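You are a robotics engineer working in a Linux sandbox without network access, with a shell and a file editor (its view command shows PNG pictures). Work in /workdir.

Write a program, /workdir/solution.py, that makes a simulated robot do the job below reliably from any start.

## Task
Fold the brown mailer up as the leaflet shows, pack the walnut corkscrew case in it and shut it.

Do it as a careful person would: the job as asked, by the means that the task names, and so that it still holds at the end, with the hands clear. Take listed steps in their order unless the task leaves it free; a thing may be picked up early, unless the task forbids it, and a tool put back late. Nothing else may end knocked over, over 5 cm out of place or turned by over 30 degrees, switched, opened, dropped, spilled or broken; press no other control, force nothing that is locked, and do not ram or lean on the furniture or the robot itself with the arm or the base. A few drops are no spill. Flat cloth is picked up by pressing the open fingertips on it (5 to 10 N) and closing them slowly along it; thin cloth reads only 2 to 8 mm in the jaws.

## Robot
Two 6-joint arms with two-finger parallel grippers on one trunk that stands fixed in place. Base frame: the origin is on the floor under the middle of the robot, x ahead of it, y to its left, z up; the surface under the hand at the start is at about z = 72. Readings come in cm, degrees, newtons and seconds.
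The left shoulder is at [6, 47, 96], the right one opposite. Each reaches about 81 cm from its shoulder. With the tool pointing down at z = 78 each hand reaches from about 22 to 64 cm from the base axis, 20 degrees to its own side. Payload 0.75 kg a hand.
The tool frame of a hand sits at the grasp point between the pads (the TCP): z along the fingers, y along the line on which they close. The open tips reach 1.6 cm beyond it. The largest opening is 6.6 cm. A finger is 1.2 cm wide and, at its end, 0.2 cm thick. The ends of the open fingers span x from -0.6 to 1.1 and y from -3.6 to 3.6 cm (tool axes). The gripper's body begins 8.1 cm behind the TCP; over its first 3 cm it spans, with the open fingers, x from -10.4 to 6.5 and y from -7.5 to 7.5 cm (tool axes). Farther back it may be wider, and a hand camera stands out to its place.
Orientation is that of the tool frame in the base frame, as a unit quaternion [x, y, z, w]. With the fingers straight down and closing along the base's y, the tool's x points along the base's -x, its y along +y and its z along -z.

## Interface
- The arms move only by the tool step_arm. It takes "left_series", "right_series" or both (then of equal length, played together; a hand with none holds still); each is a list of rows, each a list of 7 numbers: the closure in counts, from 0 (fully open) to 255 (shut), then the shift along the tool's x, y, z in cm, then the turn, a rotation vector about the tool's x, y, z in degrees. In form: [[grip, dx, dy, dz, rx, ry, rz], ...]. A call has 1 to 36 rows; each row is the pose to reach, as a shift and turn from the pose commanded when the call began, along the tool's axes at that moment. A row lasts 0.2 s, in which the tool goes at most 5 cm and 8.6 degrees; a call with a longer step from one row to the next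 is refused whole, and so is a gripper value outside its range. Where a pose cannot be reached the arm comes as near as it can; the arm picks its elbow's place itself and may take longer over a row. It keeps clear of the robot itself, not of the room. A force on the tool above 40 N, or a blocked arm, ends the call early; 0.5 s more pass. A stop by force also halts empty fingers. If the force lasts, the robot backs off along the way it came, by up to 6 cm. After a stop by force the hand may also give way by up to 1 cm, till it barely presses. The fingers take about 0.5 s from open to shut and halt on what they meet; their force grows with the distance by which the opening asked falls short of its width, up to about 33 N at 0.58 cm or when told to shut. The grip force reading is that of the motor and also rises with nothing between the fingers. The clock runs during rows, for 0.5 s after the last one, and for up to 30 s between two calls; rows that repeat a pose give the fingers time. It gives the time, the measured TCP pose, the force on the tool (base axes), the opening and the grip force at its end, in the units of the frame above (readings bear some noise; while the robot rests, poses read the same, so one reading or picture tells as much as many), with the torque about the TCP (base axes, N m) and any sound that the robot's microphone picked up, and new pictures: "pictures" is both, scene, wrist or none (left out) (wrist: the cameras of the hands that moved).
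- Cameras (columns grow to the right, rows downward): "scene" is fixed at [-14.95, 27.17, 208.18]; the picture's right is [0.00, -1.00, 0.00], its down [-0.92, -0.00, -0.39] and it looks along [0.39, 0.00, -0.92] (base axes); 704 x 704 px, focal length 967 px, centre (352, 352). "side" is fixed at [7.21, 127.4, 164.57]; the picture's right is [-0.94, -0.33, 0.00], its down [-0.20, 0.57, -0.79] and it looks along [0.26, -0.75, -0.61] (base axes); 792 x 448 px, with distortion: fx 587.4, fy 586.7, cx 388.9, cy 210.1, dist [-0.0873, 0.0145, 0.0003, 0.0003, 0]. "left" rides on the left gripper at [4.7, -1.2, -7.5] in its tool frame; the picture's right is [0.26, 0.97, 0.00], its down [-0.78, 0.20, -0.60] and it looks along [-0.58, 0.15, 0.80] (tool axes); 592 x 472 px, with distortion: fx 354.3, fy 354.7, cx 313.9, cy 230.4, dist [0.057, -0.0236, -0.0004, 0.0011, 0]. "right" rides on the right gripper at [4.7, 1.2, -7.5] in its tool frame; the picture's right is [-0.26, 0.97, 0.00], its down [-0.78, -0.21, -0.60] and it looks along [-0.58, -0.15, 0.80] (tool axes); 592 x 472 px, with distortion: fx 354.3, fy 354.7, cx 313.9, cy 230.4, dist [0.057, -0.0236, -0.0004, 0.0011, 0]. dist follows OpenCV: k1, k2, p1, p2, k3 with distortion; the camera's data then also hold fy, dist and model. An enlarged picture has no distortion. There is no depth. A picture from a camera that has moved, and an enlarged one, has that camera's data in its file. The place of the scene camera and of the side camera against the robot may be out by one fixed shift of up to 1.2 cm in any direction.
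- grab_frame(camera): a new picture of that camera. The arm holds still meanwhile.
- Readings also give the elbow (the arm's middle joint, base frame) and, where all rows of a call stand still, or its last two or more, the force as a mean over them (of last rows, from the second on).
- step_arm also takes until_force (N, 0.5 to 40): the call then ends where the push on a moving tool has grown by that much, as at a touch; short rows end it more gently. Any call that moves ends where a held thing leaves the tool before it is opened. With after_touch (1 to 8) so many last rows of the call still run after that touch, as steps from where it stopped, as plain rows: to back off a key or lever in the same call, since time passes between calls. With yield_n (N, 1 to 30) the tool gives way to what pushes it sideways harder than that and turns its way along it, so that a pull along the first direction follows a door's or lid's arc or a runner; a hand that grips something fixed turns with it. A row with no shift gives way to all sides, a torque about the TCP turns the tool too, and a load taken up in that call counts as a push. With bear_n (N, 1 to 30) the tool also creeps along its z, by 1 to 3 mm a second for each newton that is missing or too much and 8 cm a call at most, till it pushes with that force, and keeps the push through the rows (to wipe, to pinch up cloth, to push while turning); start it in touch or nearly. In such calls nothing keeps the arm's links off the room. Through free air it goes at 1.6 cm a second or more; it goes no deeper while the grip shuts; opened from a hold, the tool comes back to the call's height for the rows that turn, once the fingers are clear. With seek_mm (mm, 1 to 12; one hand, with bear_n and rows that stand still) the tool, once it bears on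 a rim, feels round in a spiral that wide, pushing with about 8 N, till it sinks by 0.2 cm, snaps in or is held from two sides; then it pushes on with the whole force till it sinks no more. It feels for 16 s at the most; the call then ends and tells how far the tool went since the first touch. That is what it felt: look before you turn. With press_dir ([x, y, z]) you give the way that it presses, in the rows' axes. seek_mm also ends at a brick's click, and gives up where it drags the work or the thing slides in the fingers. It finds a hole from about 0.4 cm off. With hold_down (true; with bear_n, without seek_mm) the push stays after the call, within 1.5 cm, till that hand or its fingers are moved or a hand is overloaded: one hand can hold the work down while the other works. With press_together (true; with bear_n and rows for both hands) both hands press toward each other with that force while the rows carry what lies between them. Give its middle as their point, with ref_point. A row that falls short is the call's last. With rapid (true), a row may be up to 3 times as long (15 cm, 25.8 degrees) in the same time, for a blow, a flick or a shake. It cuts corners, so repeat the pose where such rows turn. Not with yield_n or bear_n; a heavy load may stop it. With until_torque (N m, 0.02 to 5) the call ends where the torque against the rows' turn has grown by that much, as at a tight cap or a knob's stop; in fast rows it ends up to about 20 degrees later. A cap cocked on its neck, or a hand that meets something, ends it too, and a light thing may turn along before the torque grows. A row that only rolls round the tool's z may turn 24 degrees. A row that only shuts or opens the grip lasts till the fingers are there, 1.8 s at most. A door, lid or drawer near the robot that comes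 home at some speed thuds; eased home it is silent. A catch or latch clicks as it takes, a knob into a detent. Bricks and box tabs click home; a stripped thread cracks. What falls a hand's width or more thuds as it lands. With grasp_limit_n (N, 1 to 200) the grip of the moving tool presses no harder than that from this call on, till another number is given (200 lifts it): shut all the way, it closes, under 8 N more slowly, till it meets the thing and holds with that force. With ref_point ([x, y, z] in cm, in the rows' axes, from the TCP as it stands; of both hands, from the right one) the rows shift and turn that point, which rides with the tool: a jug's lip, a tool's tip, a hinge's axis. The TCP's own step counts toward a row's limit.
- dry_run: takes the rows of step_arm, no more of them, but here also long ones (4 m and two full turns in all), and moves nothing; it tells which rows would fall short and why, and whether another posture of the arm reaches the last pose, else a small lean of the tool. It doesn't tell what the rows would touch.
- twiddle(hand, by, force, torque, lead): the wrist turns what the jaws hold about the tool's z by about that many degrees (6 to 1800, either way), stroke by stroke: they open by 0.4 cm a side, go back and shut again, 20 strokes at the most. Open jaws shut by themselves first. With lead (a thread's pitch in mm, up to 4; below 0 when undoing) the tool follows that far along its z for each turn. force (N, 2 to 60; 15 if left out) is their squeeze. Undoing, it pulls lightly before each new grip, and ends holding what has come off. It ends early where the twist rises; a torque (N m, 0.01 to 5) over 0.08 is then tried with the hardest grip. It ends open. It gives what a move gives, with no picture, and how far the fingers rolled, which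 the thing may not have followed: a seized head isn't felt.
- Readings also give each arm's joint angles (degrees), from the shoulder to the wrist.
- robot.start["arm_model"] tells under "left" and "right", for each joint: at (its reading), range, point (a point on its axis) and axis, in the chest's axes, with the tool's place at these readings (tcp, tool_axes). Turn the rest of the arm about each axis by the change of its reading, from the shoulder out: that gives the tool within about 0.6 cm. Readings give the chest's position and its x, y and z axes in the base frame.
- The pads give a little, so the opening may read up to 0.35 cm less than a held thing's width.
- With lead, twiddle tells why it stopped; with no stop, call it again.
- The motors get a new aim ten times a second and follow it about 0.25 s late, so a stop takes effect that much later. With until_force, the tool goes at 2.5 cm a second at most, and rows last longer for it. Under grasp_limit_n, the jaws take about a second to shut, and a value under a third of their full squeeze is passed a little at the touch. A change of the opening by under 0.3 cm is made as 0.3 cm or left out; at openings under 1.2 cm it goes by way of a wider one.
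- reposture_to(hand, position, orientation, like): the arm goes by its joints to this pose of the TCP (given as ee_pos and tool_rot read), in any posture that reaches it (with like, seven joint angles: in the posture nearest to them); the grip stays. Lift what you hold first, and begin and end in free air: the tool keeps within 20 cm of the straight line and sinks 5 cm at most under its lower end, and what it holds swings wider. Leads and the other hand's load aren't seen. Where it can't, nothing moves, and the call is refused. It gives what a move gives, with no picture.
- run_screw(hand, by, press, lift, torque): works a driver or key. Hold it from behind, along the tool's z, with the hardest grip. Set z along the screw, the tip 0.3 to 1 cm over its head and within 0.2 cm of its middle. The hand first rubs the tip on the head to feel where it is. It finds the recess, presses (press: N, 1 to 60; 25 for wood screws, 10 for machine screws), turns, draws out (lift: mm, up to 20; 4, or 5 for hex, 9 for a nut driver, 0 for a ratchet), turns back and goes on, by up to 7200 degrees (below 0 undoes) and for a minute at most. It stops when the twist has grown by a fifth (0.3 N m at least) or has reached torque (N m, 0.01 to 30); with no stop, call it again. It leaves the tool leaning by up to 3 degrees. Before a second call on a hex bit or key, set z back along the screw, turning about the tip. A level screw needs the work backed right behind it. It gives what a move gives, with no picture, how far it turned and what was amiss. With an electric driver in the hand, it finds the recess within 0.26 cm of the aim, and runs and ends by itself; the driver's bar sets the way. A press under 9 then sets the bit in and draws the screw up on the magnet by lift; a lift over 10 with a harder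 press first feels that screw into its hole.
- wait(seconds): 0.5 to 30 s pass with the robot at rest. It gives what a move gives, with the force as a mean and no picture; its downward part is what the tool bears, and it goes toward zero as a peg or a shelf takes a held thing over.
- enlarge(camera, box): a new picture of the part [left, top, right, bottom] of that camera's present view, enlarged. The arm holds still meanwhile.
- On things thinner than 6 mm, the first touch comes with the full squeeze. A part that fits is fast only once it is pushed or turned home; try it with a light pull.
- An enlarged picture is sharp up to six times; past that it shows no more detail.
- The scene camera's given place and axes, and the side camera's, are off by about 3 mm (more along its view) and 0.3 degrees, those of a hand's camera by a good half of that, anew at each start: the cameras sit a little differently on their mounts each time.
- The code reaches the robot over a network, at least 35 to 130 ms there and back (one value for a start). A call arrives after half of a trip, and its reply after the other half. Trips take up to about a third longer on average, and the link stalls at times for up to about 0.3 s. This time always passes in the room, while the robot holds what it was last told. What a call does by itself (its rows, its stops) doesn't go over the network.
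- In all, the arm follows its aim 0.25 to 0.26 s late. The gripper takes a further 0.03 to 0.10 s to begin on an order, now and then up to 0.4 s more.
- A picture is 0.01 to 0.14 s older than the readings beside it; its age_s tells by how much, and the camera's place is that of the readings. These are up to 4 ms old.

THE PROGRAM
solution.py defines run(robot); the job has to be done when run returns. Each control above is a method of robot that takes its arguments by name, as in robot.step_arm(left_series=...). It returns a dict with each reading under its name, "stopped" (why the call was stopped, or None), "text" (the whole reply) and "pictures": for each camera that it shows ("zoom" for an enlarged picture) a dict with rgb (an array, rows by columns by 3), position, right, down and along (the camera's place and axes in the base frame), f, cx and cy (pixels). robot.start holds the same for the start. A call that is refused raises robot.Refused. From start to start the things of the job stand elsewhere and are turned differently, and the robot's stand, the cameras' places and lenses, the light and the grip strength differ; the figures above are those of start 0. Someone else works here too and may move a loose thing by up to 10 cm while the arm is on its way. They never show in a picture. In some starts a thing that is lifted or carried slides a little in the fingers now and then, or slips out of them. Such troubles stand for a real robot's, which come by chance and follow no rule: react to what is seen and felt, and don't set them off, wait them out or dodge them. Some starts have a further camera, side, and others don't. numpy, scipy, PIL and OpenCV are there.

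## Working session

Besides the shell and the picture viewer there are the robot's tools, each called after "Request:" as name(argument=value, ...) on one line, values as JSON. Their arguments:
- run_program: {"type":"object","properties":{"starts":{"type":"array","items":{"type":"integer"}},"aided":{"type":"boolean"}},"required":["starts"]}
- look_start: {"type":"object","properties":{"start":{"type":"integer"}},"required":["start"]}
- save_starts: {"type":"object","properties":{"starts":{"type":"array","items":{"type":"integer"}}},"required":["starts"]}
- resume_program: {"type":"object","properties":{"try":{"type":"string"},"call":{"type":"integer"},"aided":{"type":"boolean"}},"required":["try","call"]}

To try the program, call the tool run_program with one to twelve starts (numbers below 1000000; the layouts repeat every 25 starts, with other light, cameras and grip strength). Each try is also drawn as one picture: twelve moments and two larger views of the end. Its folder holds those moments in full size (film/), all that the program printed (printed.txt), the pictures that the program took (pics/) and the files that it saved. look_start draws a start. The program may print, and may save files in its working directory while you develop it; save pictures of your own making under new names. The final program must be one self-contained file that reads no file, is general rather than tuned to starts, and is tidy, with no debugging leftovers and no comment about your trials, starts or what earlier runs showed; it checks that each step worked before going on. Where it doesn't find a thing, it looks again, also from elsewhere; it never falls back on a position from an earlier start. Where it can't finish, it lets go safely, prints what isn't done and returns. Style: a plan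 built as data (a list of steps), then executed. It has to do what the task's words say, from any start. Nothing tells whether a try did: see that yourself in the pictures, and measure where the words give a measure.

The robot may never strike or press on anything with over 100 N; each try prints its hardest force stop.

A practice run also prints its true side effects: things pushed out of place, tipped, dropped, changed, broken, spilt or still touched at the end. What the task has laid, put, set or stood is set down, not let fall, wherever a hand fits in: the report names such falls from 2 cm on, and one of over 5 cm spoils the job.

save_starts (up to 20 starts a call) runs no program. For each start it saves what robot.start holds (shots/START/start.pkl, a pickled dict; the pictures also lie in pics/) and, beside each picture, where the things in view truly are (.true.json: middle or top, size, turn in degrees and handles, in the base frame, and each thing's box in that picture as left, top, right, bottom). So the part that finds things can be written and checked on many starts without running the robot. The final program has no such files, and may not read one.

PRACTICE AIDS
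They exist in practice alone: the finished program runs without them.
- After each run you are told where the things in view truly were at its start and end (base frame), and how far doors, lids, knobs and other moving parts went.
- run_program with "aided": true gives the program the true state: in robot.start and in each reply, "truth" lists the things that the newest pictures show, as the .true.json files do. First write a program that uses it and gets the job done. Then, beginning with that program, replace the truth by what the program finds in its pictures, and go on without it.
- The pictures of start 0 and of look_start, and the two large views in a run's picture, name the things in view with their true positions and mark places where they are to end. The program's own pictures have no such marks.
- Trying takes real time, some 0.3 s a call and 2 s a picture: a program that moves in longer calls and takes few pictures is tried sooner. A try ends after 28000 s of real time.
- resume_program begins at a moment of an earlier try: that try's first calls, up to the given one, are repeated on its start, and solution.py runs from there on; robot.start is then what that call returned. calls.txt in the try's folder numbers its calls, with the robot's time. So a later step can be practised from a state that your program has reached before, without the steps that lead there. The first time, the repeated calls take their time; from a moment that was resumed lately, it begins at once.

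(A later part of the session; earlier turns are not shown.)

```bash
cd /workdir && cat src/a_geom.py src/b_arm.py src/c_model.py
```

```text
import re
from collections import Counter, namedtuple
from contextlib import suppress
from functools import partial
from itertools import product
from math import acos, atan2, cos, degrees, hypot, radians, sin

import cv2
import numpy as np
from scipy.ndimage import map_coordinates
from scipy.optimize import least_squares
from scipy.spatial import cKDTree
from scipy.spatial.distance import cdist
from scipy.spatial.transform import Rotation

TABLE = 72.0
OPEN = 6.6      # largest opening of the jaws
TIP = np.array([0.25, 0, 1.6])      # the middle of the fingers' ends, in the tool's frame
CASE = (12.5, 4.8, 2.8)
HANDS = ("left", "right")
SIDE = {"left": -1, "right": 1}


class Failed(Exception):
    """A step did not work and cannot be made good."""


# ---------------------------------------------------------------- geometry

def unit(v):
    v = np.asarray(v, float)
    return v / np.linalg.norm(v)


def wrap(a, period=360.0):
    return (a + period / 2) % period - period / 2


def rot(vec):
    """Rotation matrix of a rotation vector in degrees."""
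    return cv2.Rodrigues(np.radians(np.asarray(vec, float)))[0]


def rotvec(R):
    return np.degrees(Rotation.from_matrix(R).as_rotvec())


def rot_y(a):
    c, s = cos(radians(a)), sin(radians(a))
    return np.array([[c, 0, s], [0, 1, 0], [-s, 0, c]])


def rot_z(a):
    c, s = cos(radians(a)), sin(radians(a))
    return np.array([[c, -s, 0], [s, c, 0], [0, 0, 1]])


def pose(p=(0, 0, 0), R=np.eye(3)):
    T = np.eye(4)
    T[:3, :3], T[:3, 3] = R, p
    return T


def inv(T):
    return pose(-T[:3, :3].T @ T[:3, 3], T[:3, :3].T)


def apply(T, points):
    return np.asarray(points, float) @ T[:3, :3].T + T[:3, 3]


def nudge(x):
    """Pose of a shift and a rotation vector."""
    return pose(x[:3], rot(x[3:6]))


def flat(x, y, yaw):
    """Pose of a thing that lies on the table."""
    return pose((x, y, TABLE), rot_z(yaw))


def yaw_of(T):
    return degrees(atan2(T[1, 0], T[0, 0]))


def aim(heading, lean, roll=0.0):
    """Tool axes: fingers down, leaning towards a heading; at roll 0 the jaws close across the heading."""
    return rot_z(heading) @ rot_y(180 - lean) @ rot_z(roll)


def blend(A, B, s):
    return pose(A[:3, 3] + s * (B[:3, 3] - A[:3, 3]), A[:3, :3] @ rot(s * rotvec(A[:3, :3].T @ B[:3, :3])))


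def apart(A, B):
    """Distance and angle between two poses."""
    return np.linalg.norm(A[:3, 3] - B[:3, 3]), np.linalg.norm(rotvec(A[:3, :3].T @ B[:3, :3]))


# ---------------------------------------------------------------- the arms

STIFFNESS = 100 * np.array([70, 300, 260, 20, 40, 15])      # of the joints, in N cm for each radian


class Arm:
    """Kinematics of one arm, with the errors of its readings."""

    load = np.zeros((0, 3))     # points of what the hand carries, in the tool's frame

    def __init__(self, hand, start):
        model = start["arm_model"][hand]
        point = np.array(model["point"]) + start["chest position"]
        self.hand, self.side = hand, SIDE[hand]
        self.shoulder = point[1]
        upper = point[3] - point[1]
        self.upper = np.linalg.norm(upper)
        self.crook = degrees(acos(upper[2] / self.upper)) * np.sign(upper[0]) - model["at"][1]
        self.fore = np.linalg.norm(point[5] - point[3])
        self.tool = np.linalg.norm(np.array(model["tcp"]) + start["chest position"] - point[5])
        self.range = np.delete(model["range"], 2, 0) + [2.0, -2.0]
        self.offset = np.zeros(6)       # true joint angles less the readings
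        self.shift = np.zeros(3)        # true place of the shoulder less the nominal one
        self.mount = np.zeros(6)        # error of the hand camera's mount
        self.take(start)
        self.commanded = self.read.copy()
        self.goal = self.q.copy()       # readings that the last move aimed at
        self.drag = np.zeros(6)         # the way that each joint last moved
        self.lag = np.array([0.11, 0.65, 0.43, 0.16, 0.23, 0.16])   # degrees by which friction holds each joint back
        self.sag = np.array([0, 0.03, -0.04, 0, 0.08, 0])           # degrees by which each rests off its command
        self.opening = OPEN             # the opening last asked for
        self.braced = False             # while the hand holds the work down, its joints are not led anew

    def take(self, reply):
        self.read = pose(reply[self.hand + "_ee_pos"], Rotation.from_quat(reply[self.hand + "_tool_rot"]).as_matrix())
        self.q = np.delete(reply[self.hand + "_joint angles"], 2).astype(float)
        self.gap = reply[self.hand + "_finger_gap"]
        self.force = np.array(reply[self.hand + "_wrist_force"])

    def links(self, q):
        """Elbow, wrist and tool pose at nominal joint angles."""
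        waist = rot_z(self.side * q[0])
        fore = waist @ rot_y(q[1] + q[2])
        R = fore @ rot_z(self.side * q[3]) @ rot_y(q[4]) @ rot_z(self.side * q[5])
        elbow = self.shoulder + self.upper * (waist @ rot_y(q[1] + self.crook))[:, 2]
        wrist = elbow + self.fore * fore[:, 2]
        return elbow, wrist, pose(wrist + self.tool * R[:, 2], R)

    def forward(self, q):
        return self.links(q)[2]

    def true_at(self, q, read=None):
        """Where the tool truly is at these readings."""
        T = pose(self.shift) @ self.forward(q + self.offset)
        return T if read is None else T @ inv(self.forward(q)) @ read

    def true(self):
        return self.true_at(self.q, self.read)

    def loaded(self, T, force):
        """The pose to ask for so that the fingertips, held at T, push with a force."""
        q = self.reach(T)
        tip = apply(T, TIP)
        levers = np.array([apply(self.true_at(q + 0.01 * e), TIP) - tip for e in np.eye(6)]) / radians(0.01)
        return self.true_at(q + np.degrees(levers @ force / STIFFNESS))

    def lead(self, q):
        """Joint angles to ask for so that the arm comes to rest at q; the shoulder's share grows with the reach."""
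        _, wrist, T = self.links(q)
        extra = (np.linalg.norm(((wrist + T[:3, 3]) / 2 - self.shoulder)[:2]) - 35) * np.eye(6)[1]
        return q + (self.lag + 0.0105 * extra) * self.drag - self.sag - 0.028 * extra

    def learn(self):
        """Put the miss at the end of a move through free air down to friction and sag."""
        q = self.solve(self.true())
        if q is not None and abs(self.q[4]) > 12:
            miss = np.clip(q - self.goal, -0.8, 0.8)
            self.sag = self.sag + 0.5 * miss
            self.lag = np.clip(self.lag - 0.08 * miss * self.drag, 0.05, 1.3)

    def joints(self, T):
        """Readings at which the tool is truly at T or stretched towards it, whatever the joints' ranges."""
        w = T[:3, 3] - self.tool * T[:3, 2] - self.shoulder - self.shift
        d = np.clip(np.linalg.norm(w), 12, self.upper + self.fore - 0.1)
        heading, drop = degrees(atan2(w[1], w[0])), degrees(atan2(hypot(w[0], w[1]), w[2]))
        lift = drop - degrees(acos((self.upper ** 2 + d * d - self.fore ** 2) / (2 * self.upper * d))) - self.crook
        fore = drop + degrees(acos((self.fore ** 2 + d * d - self.upper ** 2) / (2 * self.fore * d)))
        M = (rot_z(heading) @ rot_y(fore)).T @ T[:3, :3]
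        return np.array([self.side * heading, lift, fore - lift, self.side * degrees(atan2(M[1, 2], M[0, 2])),
                         degrees(acos(np.clip(M[2, 2], -1, 1))), self.side * degrees(atan2(M[2, 1], -M[2, 0]))]) - self.offset

    def bounds(self):
        """The joints' ranges, short of a straight elbow."""
        low, high = self.range.T.copy()
        low[2] = self.crook + 19 - self.offset[2]
        return low, high

    def solve(self, T):
        """Readings at which the tool is truly at T, or None where it is out of reach."""
        q, (low, high) = self.joints(T), self.bounds()
        return q if np.all(q > low) and np.all(q < high) else None

    def reach(self, T):
        """Readings for a pose; at the end of the arm's range the hand leans a little about its fingertips."""
        def miss(q):
            E = inv(T) @ self.true_at(q)
            return np.r_[100 * (apply(E, TIP) - TIP), rotvec(E[:3, :3])]

        q = self.solve(T)
        if q is None:
            fit = least_squares(miss, np.clip(self.joints(T), *self.bounds()), bounds=self.bounds(), max_nfev=30)
            q = fit.x
            if np.linalg.norm(fit.fun) > 12:
                raise Failed(f"the {self.hand} hand cannot reach {np.round(T[:3, 3], 1)}")
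        return q


class Rig:
    """Both arms."""

    clicks = 0      # how many have been heard

    def __init__(self, robot):
        self.robot = robot
        self.arms = {h: Arm(h, robot.start) for h in HANDS}
        self.reply = robot.start

    def take(self, reply):
        self.reply = reply
        self.clicks += "click" in reply["text"]
        for arm in self.arms.values():
            arm.take(reply)
        return reply

    def swing_path(self, hand, corners):
        """Joint readings, one set a row, along straight lines in joint space."""
        arm = self.arms[hand]
        path = [arm.goal]
        for q in corners:
            start = path[-1]
            fine = [arm.forward(start + s * (q - start)) for s in np.linspace(0, 1, 13)]
            far, turn = 12 * np.max([apart(A, B) for A, B in zip(fine, fine[1:])], 0)
            n = max(2, int(np.ceil(max(far / 4.2, turn / 7.2, np.abs(q - start).max() / 10))))
            path += [start + (q - start) * i / n for i in range(1, n + 1)]
        return path[1:]

    @staticmethod
    def bridge(start, row):
        """As many rows as it takes to get from poses to a row."""
        n = 1 + int(max(np.max(np.divide(apart(start[h], T), (4.9, 8.4))) for h, (T, _) in row.items()))
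        return [{h: (blend(start[h], T, (k + 1) / n), gap) for h, (T, gap) in row.items()} for k in range(n)]

    def rows(self, paths, gaps):
        """For each row and hand the pose to command and the opening; each joint is led by its friction."""
        n = max(len(p) for p in paths.values())
        rows = [{h: (self.arms[h].commanded, self.arms[h].opening) for h in paths}]
        for i in range(n):
            last, row = rows[-1], {}
            for hand, path in paths.items():
                arm, q = self.arms[hand], path[min(i, len(path) - 1)]
                if not arm.braced:
                    arm.drag = np.clip(arm.drag + (q - arm.goal) / 0.15, -1, 1)
                if gaps.get(hand) is not None:
                    arm.opening = float(np.clip(np.broadcast_to(gaps[hand], n)[i], 0, OPEN))
                arm.goal = q
                row[hand] = arm.forward(arm.lead(q)), arm.opening
            rows += self.bridge({h: T for h, (T, _) in last.items()}, row)
        return rows[1:]

    def play(self, paths, gaps=None, free=False, **options):
        """Play joint paths together; gaps gives the jaws' opening row by row."""
        rows = self.rows(paths, gaps if isinstance(gaps, dict) else dict.fromkeys(paths, gaps))
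        while rows:
            series = {}
            for hand in paths:
                arm, part = self.arms[hand], [row[hand] for row in rows[:36]]
                steps = [(inv(arm.commanded) @ T, gap) for T, gap in part]
                series[hand + "_series"] = [[round(255 * (1 - gap / OPEN)), *map(float, T[:3, 3]), *map(float, rotvec(T[:3, :3]))]
                                            for T, gap in steps]
                arm.commanded = part[-1][0]
            self.take(self.robot.step_arm(**series, **options))
            why = self.cut_short()
            if "left the tool" in why and not any(len(self.arms[h].load) for h in paths):
                done = int(re.search(r"row (\d+)", why).group(1))
                for hand in paths:
                    self.arms[hand].commanded = self.arms[hand].read
                rows = self.bridge({h: self.arms[h].read for h in paths}, rows[done - 1]) + rows[done:]
                continue
            if why:
                for hand in paths:
                    arm = self.arms[hand]
                    arm.goal, arm.commanded, arm.drag = arm.q.copy(), arm.read.copy(), np.zeros(6)
                raise Failed(why)
            rows = rows[36:]
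        for hand in paths if free else ():
            self.arms[hand].learn()
        return True

    def move(self, ways, speed=12.0, gaps=None, spin=32.0, **options):
        """Move the hands together along straight lines through true poses; gaps: one opening, or one for each pose."""
        ways = {h: [self.arms[h].true_at(self.arms[h].goal)] + (w if isinstance(w, list) else [w]) for h, w in ways.items()}
        gaps = gaps if isinstance(gaps, dict) else dict.fromkeys(ways, gaps)
        stages = {h: np.r_[self.arms[h].opening, g] for h, g in gaps.items() if np.ndim(g)}
        paths, openings = {h: [self.arms[h].goal] for h in ways}, {h: [] for h in stages}
        for k in range(1, len(ways[min(ways)])):
            far, turn = np.max([apart(w[k - 1], w[k]) for w in ways.values()], 0)
            shut = max([abs(s[k] - s[k - 1]) for s in stages.values()], default=0)
            n = max(1, int(np.ceil(max(far / speed, turn / spin, shut / speed) / 0.2 - 0.05)))
            for hand, way in ways.items():
                for i in range(1, n + 1):
                    paths[hand].append(self.arms[hand].reach(blend(way[k - 1], way[k], i / n)))
            for hand, s in stages.items():
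                openings[hand] += list(np.linspace(s[k - 1], s[k], n + 1)[1:])
        return self.play({h: p[1:] for h, p in paths.items()}, {**gaps, **openings}, **options)

    def swing(self, goals, gap=None):
        """Move the hands through free air to true poses."""
        return self.play({h: self.swing_path(h, [self.arms[h].reach(T)]) for h, T in goals.items()}, gap, free=True)

    def rest(self, hands, rows=1, gap=None, **options):
        return self.play({h: [self.arms[h].goal] * rows for h in hands}, gap, **options)

    def withdraw(self, hand, back):
        """From wherever a hand has been stopped, open it a little and draw it up, and back by a share of that."""
        arm = self.arms[hand]
        grip, up = round(255 * (1 - min(arm.gap + 1.5, OPEN) / OPEN)), arm.commanded[2, :3]
        relief = inv(arm.commanded) @ arm.read
        rows = [[grip, *map(float, relief[:3, 3] + s * (up - [0, 0, back])), 0, 0, 0] for s in (0, 0, 0, 0.3, 0.7, 1.5, 2.5, 3.5, 4.5)]
        self.take(self.robot.step_arm(**{hand + "_series": rows}, grasp_limit_n=200))
        arm.commanded = arm.read.copy() if self.cut_short() else arm.commanded @ pose(rows[-1][1:4])
        arm.goal, arm.drag, arm.opening = arm.q.copy(), np.zeros(6), OPEN * (1 - grip / 255)
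        return not self.cut_short()

    def cut_short(self):
        return self.reply["stopped"] or ("a pose was out of reach" if "out of reach" in self.reply["text"] else "")

    def settle(self, hand):
        """Make the robot's commanded pose that of the last move again."""
        arm = self.arms[hand]
        turn = Rotation.from_matrix(arm.commanded[:3, :3]).as_quat()
        self.take(self.robot.reposture_to(hand=hand, position=arm.commanded[:3, 3].tolist(), orientation=turn.tolist(),
                                          like=np.insert(arm.goal, 2, 0).tolist()))


# ---------------------------------------------------------------- the mailer
# Its frame: X to the right, Y towards the lid, z up from the table, the origin under the middle of the base.

CARD = 0.3      # thickness of the board
WALL = 4.8      # height of the walls over their creases
MIRROR_X, MIRROR_Y = np.diag([-1.0, 1, 1, 1]), np.diag([1.0, -1, 1, 1])


def both_halves(half):
    return half + [(-x, y) for x, y in half[::-1]]


def list_panels():
    """Each panel: its parent, a point and the direction of its crease, and its outline when flat."""
    ear = [(8.48, 5.48), (12.9, 5.48), (13.28, 5.87), (13.28, 8.2), (10.75, 9.65), (8.48, 9.78)]
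    panels = {
        "base": (None, (0, 0), (1, 0), both_halves([(8.84, -5.15), (8.84, 5.15)])),
        "front": ("base", (0, -5.15), (-1, 0),
                  both_halves([(0.3, -8.9), (0.9, -9.35), (1.07, -9.95), (8.6, -9.95), (8.6, -5.15)])),
        "back": ("base", (0, 5.15), (1, 0), both_halves([(8.6, 5.15), (8.6, 9.95)])),
        "lid": ("back", (0, 9.95), (1, 0), both_halves([(7.8, 9.95), (7.8, 19.9)])),
        "tuck": ("lid", (0, 19.9), (1, 0),
                 both_halves([(7.27, 19.9), (7.27, 22.1), (7.1, 22.95), (6.68, 23.56), (6.05, 24), (5.2, 24.15)]))}
    for hand, s in SIDE.items():
        for name, parent, x, outline in (
                ("front ear", "front", 8.48, [(x, -y) for x, y in ear[::-1]]),
                ("back ear", "back", 8.48, ear),
                ("outer", "base", 8.84, [(8.84, -5.33), (13.64, -5.33), (13.64, 5.33), (8.84, 5.33)]),
                ("top", hand + " outer", 13.64, [(13.64, -4.92), (14.31, -4.9), (14.31, 4.9), (13.64, 4.92)]),
                ("inner", hand + " top", 14.31, [(14.31, -4.9), (18.97, -4.62), (18.97, 4.62), (14.31, 4.9)]),
                ("wing", "lid", 7.7, [(7.7, 10.2), (8.4, 10.35), (9.2, 10.8), (10, 11.7), (10.8, 13), (11.63, 14.45),
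                                      (11.63, 17.9), (7.7, 19.33)])):
            panels[f"{hand} {name}"] = (parent, (s * x, 0), (0, -s), [(s * x, y) for x, y in outline[::s]])
    return panels


PANELS = list_panels()


def panel_poses(angles):
    """For each panel, the motion that takes it from the flat blank to its place at these fold angles."""
    poses = {None: np.eye(4)}
    for name, (parent, point, axis, _) in PANELS.items():
        R, p = rot(np.r_[axis, 0] * angles.get(name, 0.0)), np.r_[point, CARD / 2]
        poses[name] = poses[parent] @ pose(p - R @ p, R)
    return poses


def on_panel(name, angles, x, y, z=0.0):
    """Where a point of the flat blank lies at these fold angles."""
    return apply(panel_poses(angles)[name], (x, y, z))


def is_locked(angles, hand):
    """Whether a side wall is rolled in; till its tabs are home it springs back to lean outwards."""
    return angles[hand + " outer"] > 76


def squared(angles):
    """A side wall that is rolled in holds itself, its ears and the walls beside it at known angles."""
    held = {"outer": 90, "top": 82, "inner": 97, "front ear": 90, "back ear": 90}
    for hand in HANDS:
        if is_locked(angles, hand):
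            angles = {**angles, "front": 90, "back": 90, **{f"{hand} {name}": a for name, a in held.items()}}
    return angles
```

```bash
cd /workdir && cat src/c_room.py src/d_see.py src/e_eyes.py
```

```text
# ---------------------------------------------------------------- ways through free air

def block(low, high, step=1.3):
    """Points on the faces of a box."""
    grid = np.stack(np.meshgrid(*[np.linspace(a, b, max(2, int((b - a) / step) + 2)) for a, b in zip(low, high)]), -1)
    grid = grid.reshape(-1, 3)
    return grid[((grid == low) | (grid == high)).any(1)]


def sheet(outline, step=0.7):
    """Points all over a panel."""
    corners = np.float32(outline)
    grid = np.stack(np.meshgrid(*[np.arange(a, b, step) for a, b in zip(corners.min(0), corners.max(0))]), -1).reshape(-1, 2)
    inner = [p for p in grid if cv2.pointPolygonTest(corners, tuple(map(float, p)), False) > 0]
    rim = [a + (b - a) * s for a, b in zip(corners, np.roll(corners, -1, 0))
           for s in np.arange(0, 1, step / np.linalg.norm(b - a))]
    return np.c_[np.array(inner + rim), np.full(len(inner + rim), CARD / 2)]


SHEETS = {name: sheet(panel[3]) for name, panel in PANELS.items()}
GRIPPER = np.vstack([block((-3, -7.5, -11), (3.5, 7.5, -8.1)), block((-4, -4, -24), (4, 4, -11), 2.5),
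                     block((-11.5, -2.8, -14), (-3, 2.8, -8.5), 1.8), block((3, -3, -10), (6.5, 3, -6.5), 1.8)])
FINGER = np.array([(0.25 + x * min(0.55 + 0.26 * d, 2.5), y * min(0.2 + 0.36 * d, 2.8), 1.6 - d)
                   for d in np.arange(0, 9.7, 0.8) for x in (-1, 0, 1) for y in (0, 1)])


CASE_POINTS = block((-6.25, -2.4, 0), (6.25, 2.4, 2.8), 1.0)


def hand_points(gap):
    finger = FINGER + (0, gap / 2, 0)
    return np.vstack([GRIPPER, finger, finger * (1, -1, 1)])


def card_points(angles):
    poses = panel_poses(angles)
    return np.vstack([apply(poses[name], points) for name, points in SHEETS.items()])


def find_route(arm, goal, gap, obstacles, room=2.0):
    """Joint readings of the corners of a short way to a goal that keeps the hand clear of obstacles, table and trunk."""
    shape, tree = np.vstack([hand_points(gap), arm.load]), cKDTree(obstacles)

    def clearance(q):
        P = apply(arm.true_at(q), shape)
        trunk = np.hypot(np.maximum(P[:, 0] - 16.5, 0), np.maximum(P[:, 2] - 89.5, 0))
        return min(tree.query(P, distance_upper_bound=room)[0].min(), P[:, 2].min() - TABLE, trunk.min(), room)

    def length(a, b):
        far, turn = apart(places[a], places[b])
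        return far + 0.3 * max(turn, 0.7 * np.abs(nodes[a] - nodes[b]).max())

    def margin(a, b):
        if (a, b) not in margins:
            steps = np.linspace(0, 1, int(length(a, b) / 1.3) + 3)[1:-1 if b == 1 else None]
            margins[a, b] = 0.0
            for s in steps:
                wanted = min(room, (ends[0] + 0.15 * s * length(a, b)) if a == 0 else room,
                             (ends[1] + 0.15 * (1 - s) * length(a, b)) if b == 1 else room)
                margins[a, b] = min(margins[a, b], clearance(nodes[a] + s * (nodes[b] - nodes[a])) - wanted)
        return margins[a, b]

    nodes, margins = [arm.goal, goal], {}
    ends, places = [clearance(q) - 0.1 for q in nodes], [arm.true_at(q) for q in nodes]
    if margin(0, 1) == 0:
        return [goal]
    groups = [[], [], []]
    for group, T in zip(groups, (places[0], arm.true_at((arm.goal + goal) / 2), places[1])):
        for shift in [(x, -arm.side * y, z) for x in (0, -5, 5) for y in (0, 6, 14) for z in (0, 5, 11, 18)]:
            q = arm.solve(pose(shift) @ T)
            if q is not None and q[4] > 10 and clearance(q) == room:
                group.append(len(nodes))
                nodes.append(q)
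                places.append(pose(shift) @ T)
    routes = [(0, k, 1) for k in range(2, len(nodes))] + [(0, a, b, 1) for a in groups[0] for b in groups[2]] + [(0, 1)]
    routes.sort(key=lambda r: sum(length(a, b) + 2 for a, b in zip(r, r[1:])))
    best, least = (0, 1), margin(0, 1)
    for route in routes:
        legs = sorted(zip(route, route[1:]), key=lambda leg: (leg not in margins, min(leg)))
        if all(margin(*leg) > least for leg in legs):
            best, least = route, min(margin(*leg) for leg in legs)
        if least == 0 or len(margins) > 250:
            break
    return [nodes[k] for k in best[1:]]


# ---------------------------------------------------------------- pictures

BROWN, RED = 0.19, 0.58     # by how much the board, and the band round the case, are warmer in tone than the table, at least


class View:
    """A picture with its camera."""

    def __init__(self, picture):
        self.rgb = np.asarray(picture["rgb"])
        self.f = np.array([picture["f"], picture.get("fy", picture["f"])])
        self.centre = np.array([picture["cx"], picture["cy"]]) - 0.5
        self.dist = picture.get("dist")
        axes = np.stack([picture["right"], picture["down"], picture["along"]], 1)
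        self.pose = pose(picture["position"], Rotation.from_matrix(axes).as_matrix())
        self.size = np.array(self.rgb.shape[1::-1])
        image = cv2.GaussianBlur(self.rgb.astype(np.float32), (0, 0), 0.8)
        self.light = image.mean(2)
        self.warm = np.log((image[..., 0] + 6) / (image[..., 1] + 6))
        self.green = -self.warm / 2 + np.log((image[..., 1] + 6) / (image[..., 2] + 6)) / 2

    def project(self, points, camera=None):
        c = apply(inv(self.pose if camera is None else camera), points)
        depth = np.maximum(c[..., 2], 0.3 * np.linalg.norm(c, axis=-1))
        x, y = c[..., 0] / depth, c[..., 1] / depth
        if self.dist is not None:
            k1, k2, p1, p2, k3 = self.dist
            r = np.minimum(x * x + y * y, 2.0)
            g = 1 + r * (k1 + r * (k2 + r * k3))
            x, y = x * g + 2 * p1 * x * y + p2 * (r + 2 * x * x), y * g + p1 * (r + 2 * y * y) + 2 * p2 * x * y
        return np.stack([x, y], -1) * self.f + self.centre

    def inside(self, uv, margin=3):
        return np.all((uv > margin) & (uv < self.size - margin), -1)

    @staticmethod
    def at(image, uv):
        return map_coordinates(image, [uv[..., 1], uv[..., 0]], order=1, mode="nearest")


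HALF_OUTLINE = [
    (0, -8.88), (0.55, -9.0), (0.9, -9.35), (1.07, -9.95), (8.6, -9.95), (8.6, -9.78), (10.75, -9.65), (13.28, -8.2),
    (13.28, -5.87), (12.9, -5.48), (13.72, -5.33), (13.72, -4.93), (14.3, -4.9), (18.97, -4.62), (18.97, -1),
    (19.25, -0.8), (19.25, 0.8), (18.97, 1), (18.97, 4.62), (14.3, 4.9), (13.72, 4.93), (13.72, 5.33), (12.9, 5.48),
    (13.28, 5.87), (13.28, 8.2), (10.75, 9.65), (8.6, 9.78), (8.6, 9.95), (7.8, 10), (7.8, 10.2), (8.4, 10.35),
    (9.2, 10.8), (10, 11.7), (10.8, 13), (11.63, 14.45), (11.63, 17.9), (7.8, 19.3), (7.8, 20), (7.27, 20),
    (7.27, 22.1), (7.1, 22.95), (6.68, 23.56), (6.05, 24), (5.2, 24.15), (0, 24.15)]
OUTLINE = np.array(HALF_OUTLINE + [(-x, y) for x, y in HALF_OUTLINE[-2:0:-1]])
SLOTS = [np.array([(x - 0.235, -1.08), (x - 0.235, 1.08), (x + 0.235, 1.08), (x + 0.235, -1.08)]) for x in (-8.2, 8.2)]


def edge_points(polygons, height, step=0.3):
    """Points along the longer edges of polygons, with their outward normals."""
    points, normals = [], []
    for corners in polygons:
        for a, b in zip(corners, np.roll(corners, -1, 0)):
            length = np.linalg.norm(b - a)
            n = int(length / step) if length > 0.7 else 0
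            for k in range(n):
                points.append([*(a + (b - a) * (k + 0.5) / n), height])
                normals.append([(b - a)[1] / length, (a - b)[0] / length, 0])
    return np.array(points), np.array(normals)


BLANK_EDGE = edge_points([OUTLINE] + SLOTS, CARD)


def plan_view(view, height, scale):
    """Pixels of a grid of table places, with the grid's first corner."""
    corner = np.array([5.0, -45.0])
    x, y = np.meshgrid(np.arange(0, 80, 1 / scale), np.arange(0, 105, 1 / scale))
    uv = view.project(np.stack([x + corner[0], y + corner[1], np.full_like(x, height)], -1))
    return uv, corner


def table_tone(warm, light):
    """The commonest tone among the greenest parts: that of the table."""
    tones = warm[light > 0.6 * np.median(light)]
    tones = tones[tones < np.percentile(tones, 10) + 0.08]
    return np.median(tones)


def tone_round(view, place):
    """The table's tone round a place."""
    uv = view.project(place + np.mgrid[-30:31, -30:31, :1].reshape(3, -1).T)
    uv = uv[view.inside(uv)]
    return table_tone(view.at(view.warm, uv), view.at(view.light, uv))


def find_table_edge(view):
    """The y at which the table ends on the right."""
    x, y = np.meshgrid(np.arange(30, 70, 0.5), np.arange(10, -40, -0.25))
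    uv = view.project(np.stack([x, y, np.full_like(x, TABLE)], -1))
    warm, green = view.at(view.warm, uv), view.at(view.green, uv)
    alike = np.abs(warm - table_tone(warm[:80], view.at(view.light, uv[:80]))) < 0.06
    table = alike & (green > np.median(green[:80][alike[:80]]) - 0.05) & view.inside(uv)
    return y[np.argmax(np.cumsum(table.mean(1) - 0.15)), 0]


def search_blank(view):
    """Rough pose of the flat blank, and how well its outline matches."""
    scale = 2
    uv, corner = plan_view(view, TABLE + CARD, scale)
    seen = view.inside(uv)
    warm, light = view.at(view.warm, uv), view.at(view.light, uv)
    tone = warm - table_tone(warm[seen], light[seen])
    score = ((tone > BROWN) & (tone < RED)).astype(np.float32) - (tone < 0.07) * (light > 0.7 * np.median(light[seen]))
    score = cv2.copyMakeBorder((score * seen).astype(np.float32), 60, 60, 60, 60, cv2.BORDER_CONSTANT)
    best = (-1, None)
    for yaw in range(0, 360, 3):
        inner = np.zeros((121, 121), np.uint8)
        cv2.fillPoly(inner, [np.int32((OUTLINE @ rot_z(yaw)[:2, :2].T * scale + 60) * 16)], 1, shift=4)
        ring = cv2.dilate(inner, np.ones((9, 9), np.uint8)) - inner
        shape = (inner / inner.sum() - ring / ring.sum()).astype(np.float32) / 2
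        _, top, _, where = cv2.minMaxLoc(cv2.matchTemplate(score, shape, cv2.TM_CCORR))
        if top > best[0]:
            best = (top, flat(*(corner + np.array(where) / scale), yaw))
    return best[1], best[0]


def find_edges(view, camera, points, normals, reach):
    """Where the board truly ends near each model point: the points used, their pixels and the edges' normals."""
    uv = view.project(points, camera)
    along = view.project(points + 0.02 * np.cross([0, 0, 1], normals), camera) - uv
    across = along[:, ::-1] * [1, -1] / (np.linalg.norm(along, axis=1)[:, None] + 1e-9)
    across *= np.sign(((view.project(points + 0.02 * normals, camera) - uv) * across).sum(1))[:, None]
    rays = points - camera[:3, 3]
    use = np.flatnonzero(view.inside(uv) & (rays @ camera[:3, 2] > 0.6 * np.linalg.norm(rays, axis=1)))
    if len(use) < 10:
        return use[:0], uv[:0], across[:0]
    steps = np.arange(-reach - 5, reach + 5.1, 0.5)
    line = uv[use, None] + steps[None, :, None] * across[use, None]
    warm, light = view.at(view.warm, line), view.at(view.light, line)
    red = np.maximum(warm - np.percentile(warm, 5) - 0.15, 0) * light
    fall = red[:, 8:-12] - red[:, 12:-8]
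    fall = fall * (warm[:, :-20] - warm[:, 20:] > BROWN) * (light[:, 20:] > 0.45 * light[:, :-20])
    k = np.clip(fall.argmax(1), 1, fall.shape[1] - 2)
    a, b, c = (fall[np.arange(len(k)), k + i] for i in (-1, 0, 1))
    offset = steps[10:-10][k] + 0.6 + 0.25 * np.clip((a - c) / np.minimum(a - 2 * b + c, -1e-6), -1, 1)
    good = b > 0.06 * np.median(light[:, :-20])
    return use[good], (uv[use] + offset[:, None] * across[use])[good], across[use][good]


def fit_outline(view, camera_of, spread, reaches):
    """Fit the parameters of a camera pose in the blank's frame to the blank's outline."""
    points, normals = BLANK_EDGE
    x, found = np.zeros(len(spread)), None
    for reach in reaches:
        use, uv, across = found = find_edges(view, camera_of(x), points, normals, reach)
        if len(use) < 25:
            return None

        def misfit(x):
            return np.r_[((view.project(points[use], camera_of(x)) - uv) * across).sum(1), x / spread]

        fit = least_squares(misfit, x, loss="cauchy", f_scale=max(0.7, reach / 5))
        x, close = fit.x, np.abs(fit.fun[:len(use)]) < 1.2
    return x, (points[found[0][close]], found[1][close], found[2][close])


# ---------------------------------------------------------------- looking and calibrating

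class Eyes:
    """Finds things with the scene camera and calibrates the arms against the flat blank."""

    def __init__(self, rig):
        self.rig, self.robot = rig, rig.robot
        self.camera = View(rig.robot.start["pictures"]["scene"]).pose       # corrected once the blank is measured
        self.sights = {h: [] for h in HANDS}

    def grab(self, camera="scene"):
        view = View(self.robot.grab_frame(camera=camera)["pictures"][camera])
        arm = self.rig.arms.get(camera)
        view.pose = arm.true() @ inv(arm.read) @ view.pose @ nudge(arm.mount) if arm else self.camera
        return view

    def zoom(self, full, points, camera="scene"):
        """An enlarged picture of the part of a view that holds these points."""
        uv = full.project(points)
        middle, half = (uv.max(0) + uv.min(0)) / 2, (uv.max(0) - uv.min(0)).max() / 2 + 16
        half = min(max(half, full.size.min() / 12), full.size.min() / 2)
        middle = np.clip(middle, half, full.size - half)
        box = [int(v) for v in (*(middle - half), *(middle + half))]
        view = View(self.robot.enlarge(camera=camera, box=box)["pictures"]["zoom"])
        view.pose = full.pose
        return view

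    def find_blank(self, full, first):
        """Pose of the flat blank; the first time, its size tells how far off the camera truly is."""
        rough, match = search_blank(full)
        if match < 0.5:
            raise Failed("the flat mailer is not in sight")
        view = self.zoom(full, apply(rough, np.c_[OUTLINE, np.zeros(len(OUTLINE))]))

        def placed(x):
            return rough @ pose((x[0], x[1], 0), rot_z(x[2]))

        def camera(x):
            return pose(x[3] * view.pose[:3, 2]) @ view.pose if first else view.pose

        fit = fit_outline(view, lambda x: inv(placed(x)) @ camera(x), np.array([2, 2, 5, 1.0]), (20, 8, 4, 2))
        if fit is None:
            raise Failed("the mailer's outline is not clear")
        self.camera = full.pose = camera(fit[0])
        return placed(fit[0])

    def find_mailer(self, full, box, guesses, creases):
        """The evidence, and the pose and angles of the mailer by it; of the guesses at its angles the first is the likeliest."""
        wide = Evidence(full, box[:3, 3])
        starts = [(wide.search(box, angles), angles) for angles in guesses]
        starts += [(box, angles) for B, angles in starts if np.any(np.array(apart(B, box)) > (0.5, 2))]
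        points = np.vstack([apply(B, card_points(angles)) for B, angles in starts])
        close = Evidence(self.zoom(full, points), box[:3, 3], wide.table)
        state = max((close.read(*start, guesses[0], creases) for start in starts), key=lambda state: close.merit(*state, guesses[0]))
        if not close.shows_mailer(*state):
            raise Failed("the mailer is not in sight as it should be")
        return close, *state

    def confirm(self, hand, scene, box, guesses, creases):
        """Look at the mailer from a hand as well; gives the pose and angles that explain both views best."""
        def fitted(view, angles):
            return view.refine(box, angles, [], (0.8, 0.5, 0.3, 0.15))

        full = self.grab(hand)
        points = np.vstack([apply(box, card_points(angles)) for angles in guesses])
        beside = Evidence(self.zoom(full, points, hand), box[:3, 3], tone_round(full, box[:3, 3]))
        readings = guesses[1:] + [beside.read(box, angles, guesses[0], creases)[1] for angles in guesses]
        return fitted(scene, max(readings, key=lambda angles: sum(view.merit(*fitted(view, angles), guesses[0]) for view in (scene, beside))))

    def from_hand(self, hand, near):
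        """What a hand's camera shows round a place."""
        return Evidence(self.grab(hand), near)

    def sight(self, hand, blank):
        """Take a picture of the blank from the hand and add it to the arm's calibration."""
        arm = self.rig.arms[hand]
        view = View(self.robot.grab_frame(camera=hand)["pictures"][hand])
        mount = inv(arm.read) @ view.pose
        guess = inv(blank) @ arm.true() @ mount @ nudge(arm.mount)
        if len(self.sights[hand]) < 2:
            guess = self.line_up(view, guess)
        fit = fit_outline(view, lambda x: guess @ nudge(x), np.array([1, 1, 1, 3, 3, 3.0]), (30, 15, 7, 3, 2))
        if fit is None or len(fit[1][0]) < 60:
            return False
        points, uv, across = fit[1]
        self.sights[hand].append((view, arm.q, arm.read, mount, apply(blank, points), uv, across))
        self.calibrate(hand)
        return True

    @staticmethod
    def line_up(view, camera):
        """Turn a badly known camera till the blank's outline lies between board and table."""
        points, normals = BLANK_EDGE[0][:-14:3], BLANK_EDGE[1][:-14:3]
        tone = view.warm - table_tone(view.warm[::4, ::4], view.light[::4, ::4])
        score = ((tone > BROWN) * 1.0 - (tone < 0.1)) * (view.light > 0.45 * np.percentile(view.light, 80))

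        def match(C):
            inner, outer = view.project(points - 0.6 * normals, C), view.project(points + 0.6 * normals, C)
            seen = view.inside(inner) & view.inside(outer)
            return (view.at(score, inner[seen]) - view.at(score, outer[seen])).sum()

        steps = np.arange(-9, 9.1, 1.5)
        return max((camera @ pose(R=rot([a, b, c])) for a in steps for b in steps for c in (-5, -2.5, 0, 2.5, 5)), key=match)

    def calibrate(self, hand):
        arm = self.rig.arms[hand]
        spread = np.array([1, 1, 1, 3, 3, 3, 1, 1, 0.6, 0.15, 0.15, 0.15, 0.2, 0.2, 0.2])

        def misfit(x):
            arm.offset, arm.shift, arm.mount = x[:6], x[6:9], x[9:15]
            out = [x[:15] / spread, x[15:] / np.tile([0.04, 0.04, 0.04, 0.12, 0.12, 0.12], len(self.sights[hand]))]
            for own, (view, q, read, mount, points, uv, across) in zip(x[15:].reshape(-1, 6), self.sights[hand]):
                camera = arm.true_at(q, read) @ mount @ nudge(arm.mount) @ nudge(own)
                out.append(((view.project(points, camera) - uv) * across).sum(1) / 1.5)
            return np.concatenate(out)

        start = np.r_[arm.offset, arm.shift, arm.mount, np.zeros(6 * len(self.sights[hand]))]
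        fit = least_squares(misfit, start, max_nfev=8)
        misfit(fit.x)


def survey_poses(arm, blank):
    """Poses from which the hand's camera sees the blank, with the wrist turned various ways."""
    middle = apply(blank, [0, 4, 0])
    ray = middle - arm.shoulder
    heading = degrees(atan2(ray[1], ray[0]))
    poses = []
    for back, height, lean, roll in ((12, 21, 0, 0), (8, 16, 10, 55), (7, 12, 25, 0), (8, 16, 10, -55), (6, 19, -12, 0)):
        R = aim(heading, lean, roll)
        for nearer in range(0, 24, 3):
            T = pose(middle + back * unit(R[:, 0] * [1, 1, 0]) - nearer * unit(ray * [1, 1, 0]) + [0, 0, height], R)
            T[0, 3] = max(T[0, 3], 25)
            if arm.solve(pose(2 * unit(ray)) @ T) is not None:
                poses.append(T)
                break
    return poses


def parked(hand, ahead=0):
    """Where a hand waits, out of the scene camera's way."""
    return pose((29 + ahead, -SIDE[hand] * (33 + ahead / 4), TABLE + 32 + ahead / 4), aim(SIDE[hand] * (31 - ahead), 0))


def vantage(hand, box):
    """Pose from which a hand's camera sees the mailer from the side, between the open fingers."""
    place = parked(hand)[:3, 3]
    return pose(place, aim(degrees(atan2(box[1, 3] - place[1], box[0, 3] - place[0])) + 8 * SIDE[hand], 8))
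```

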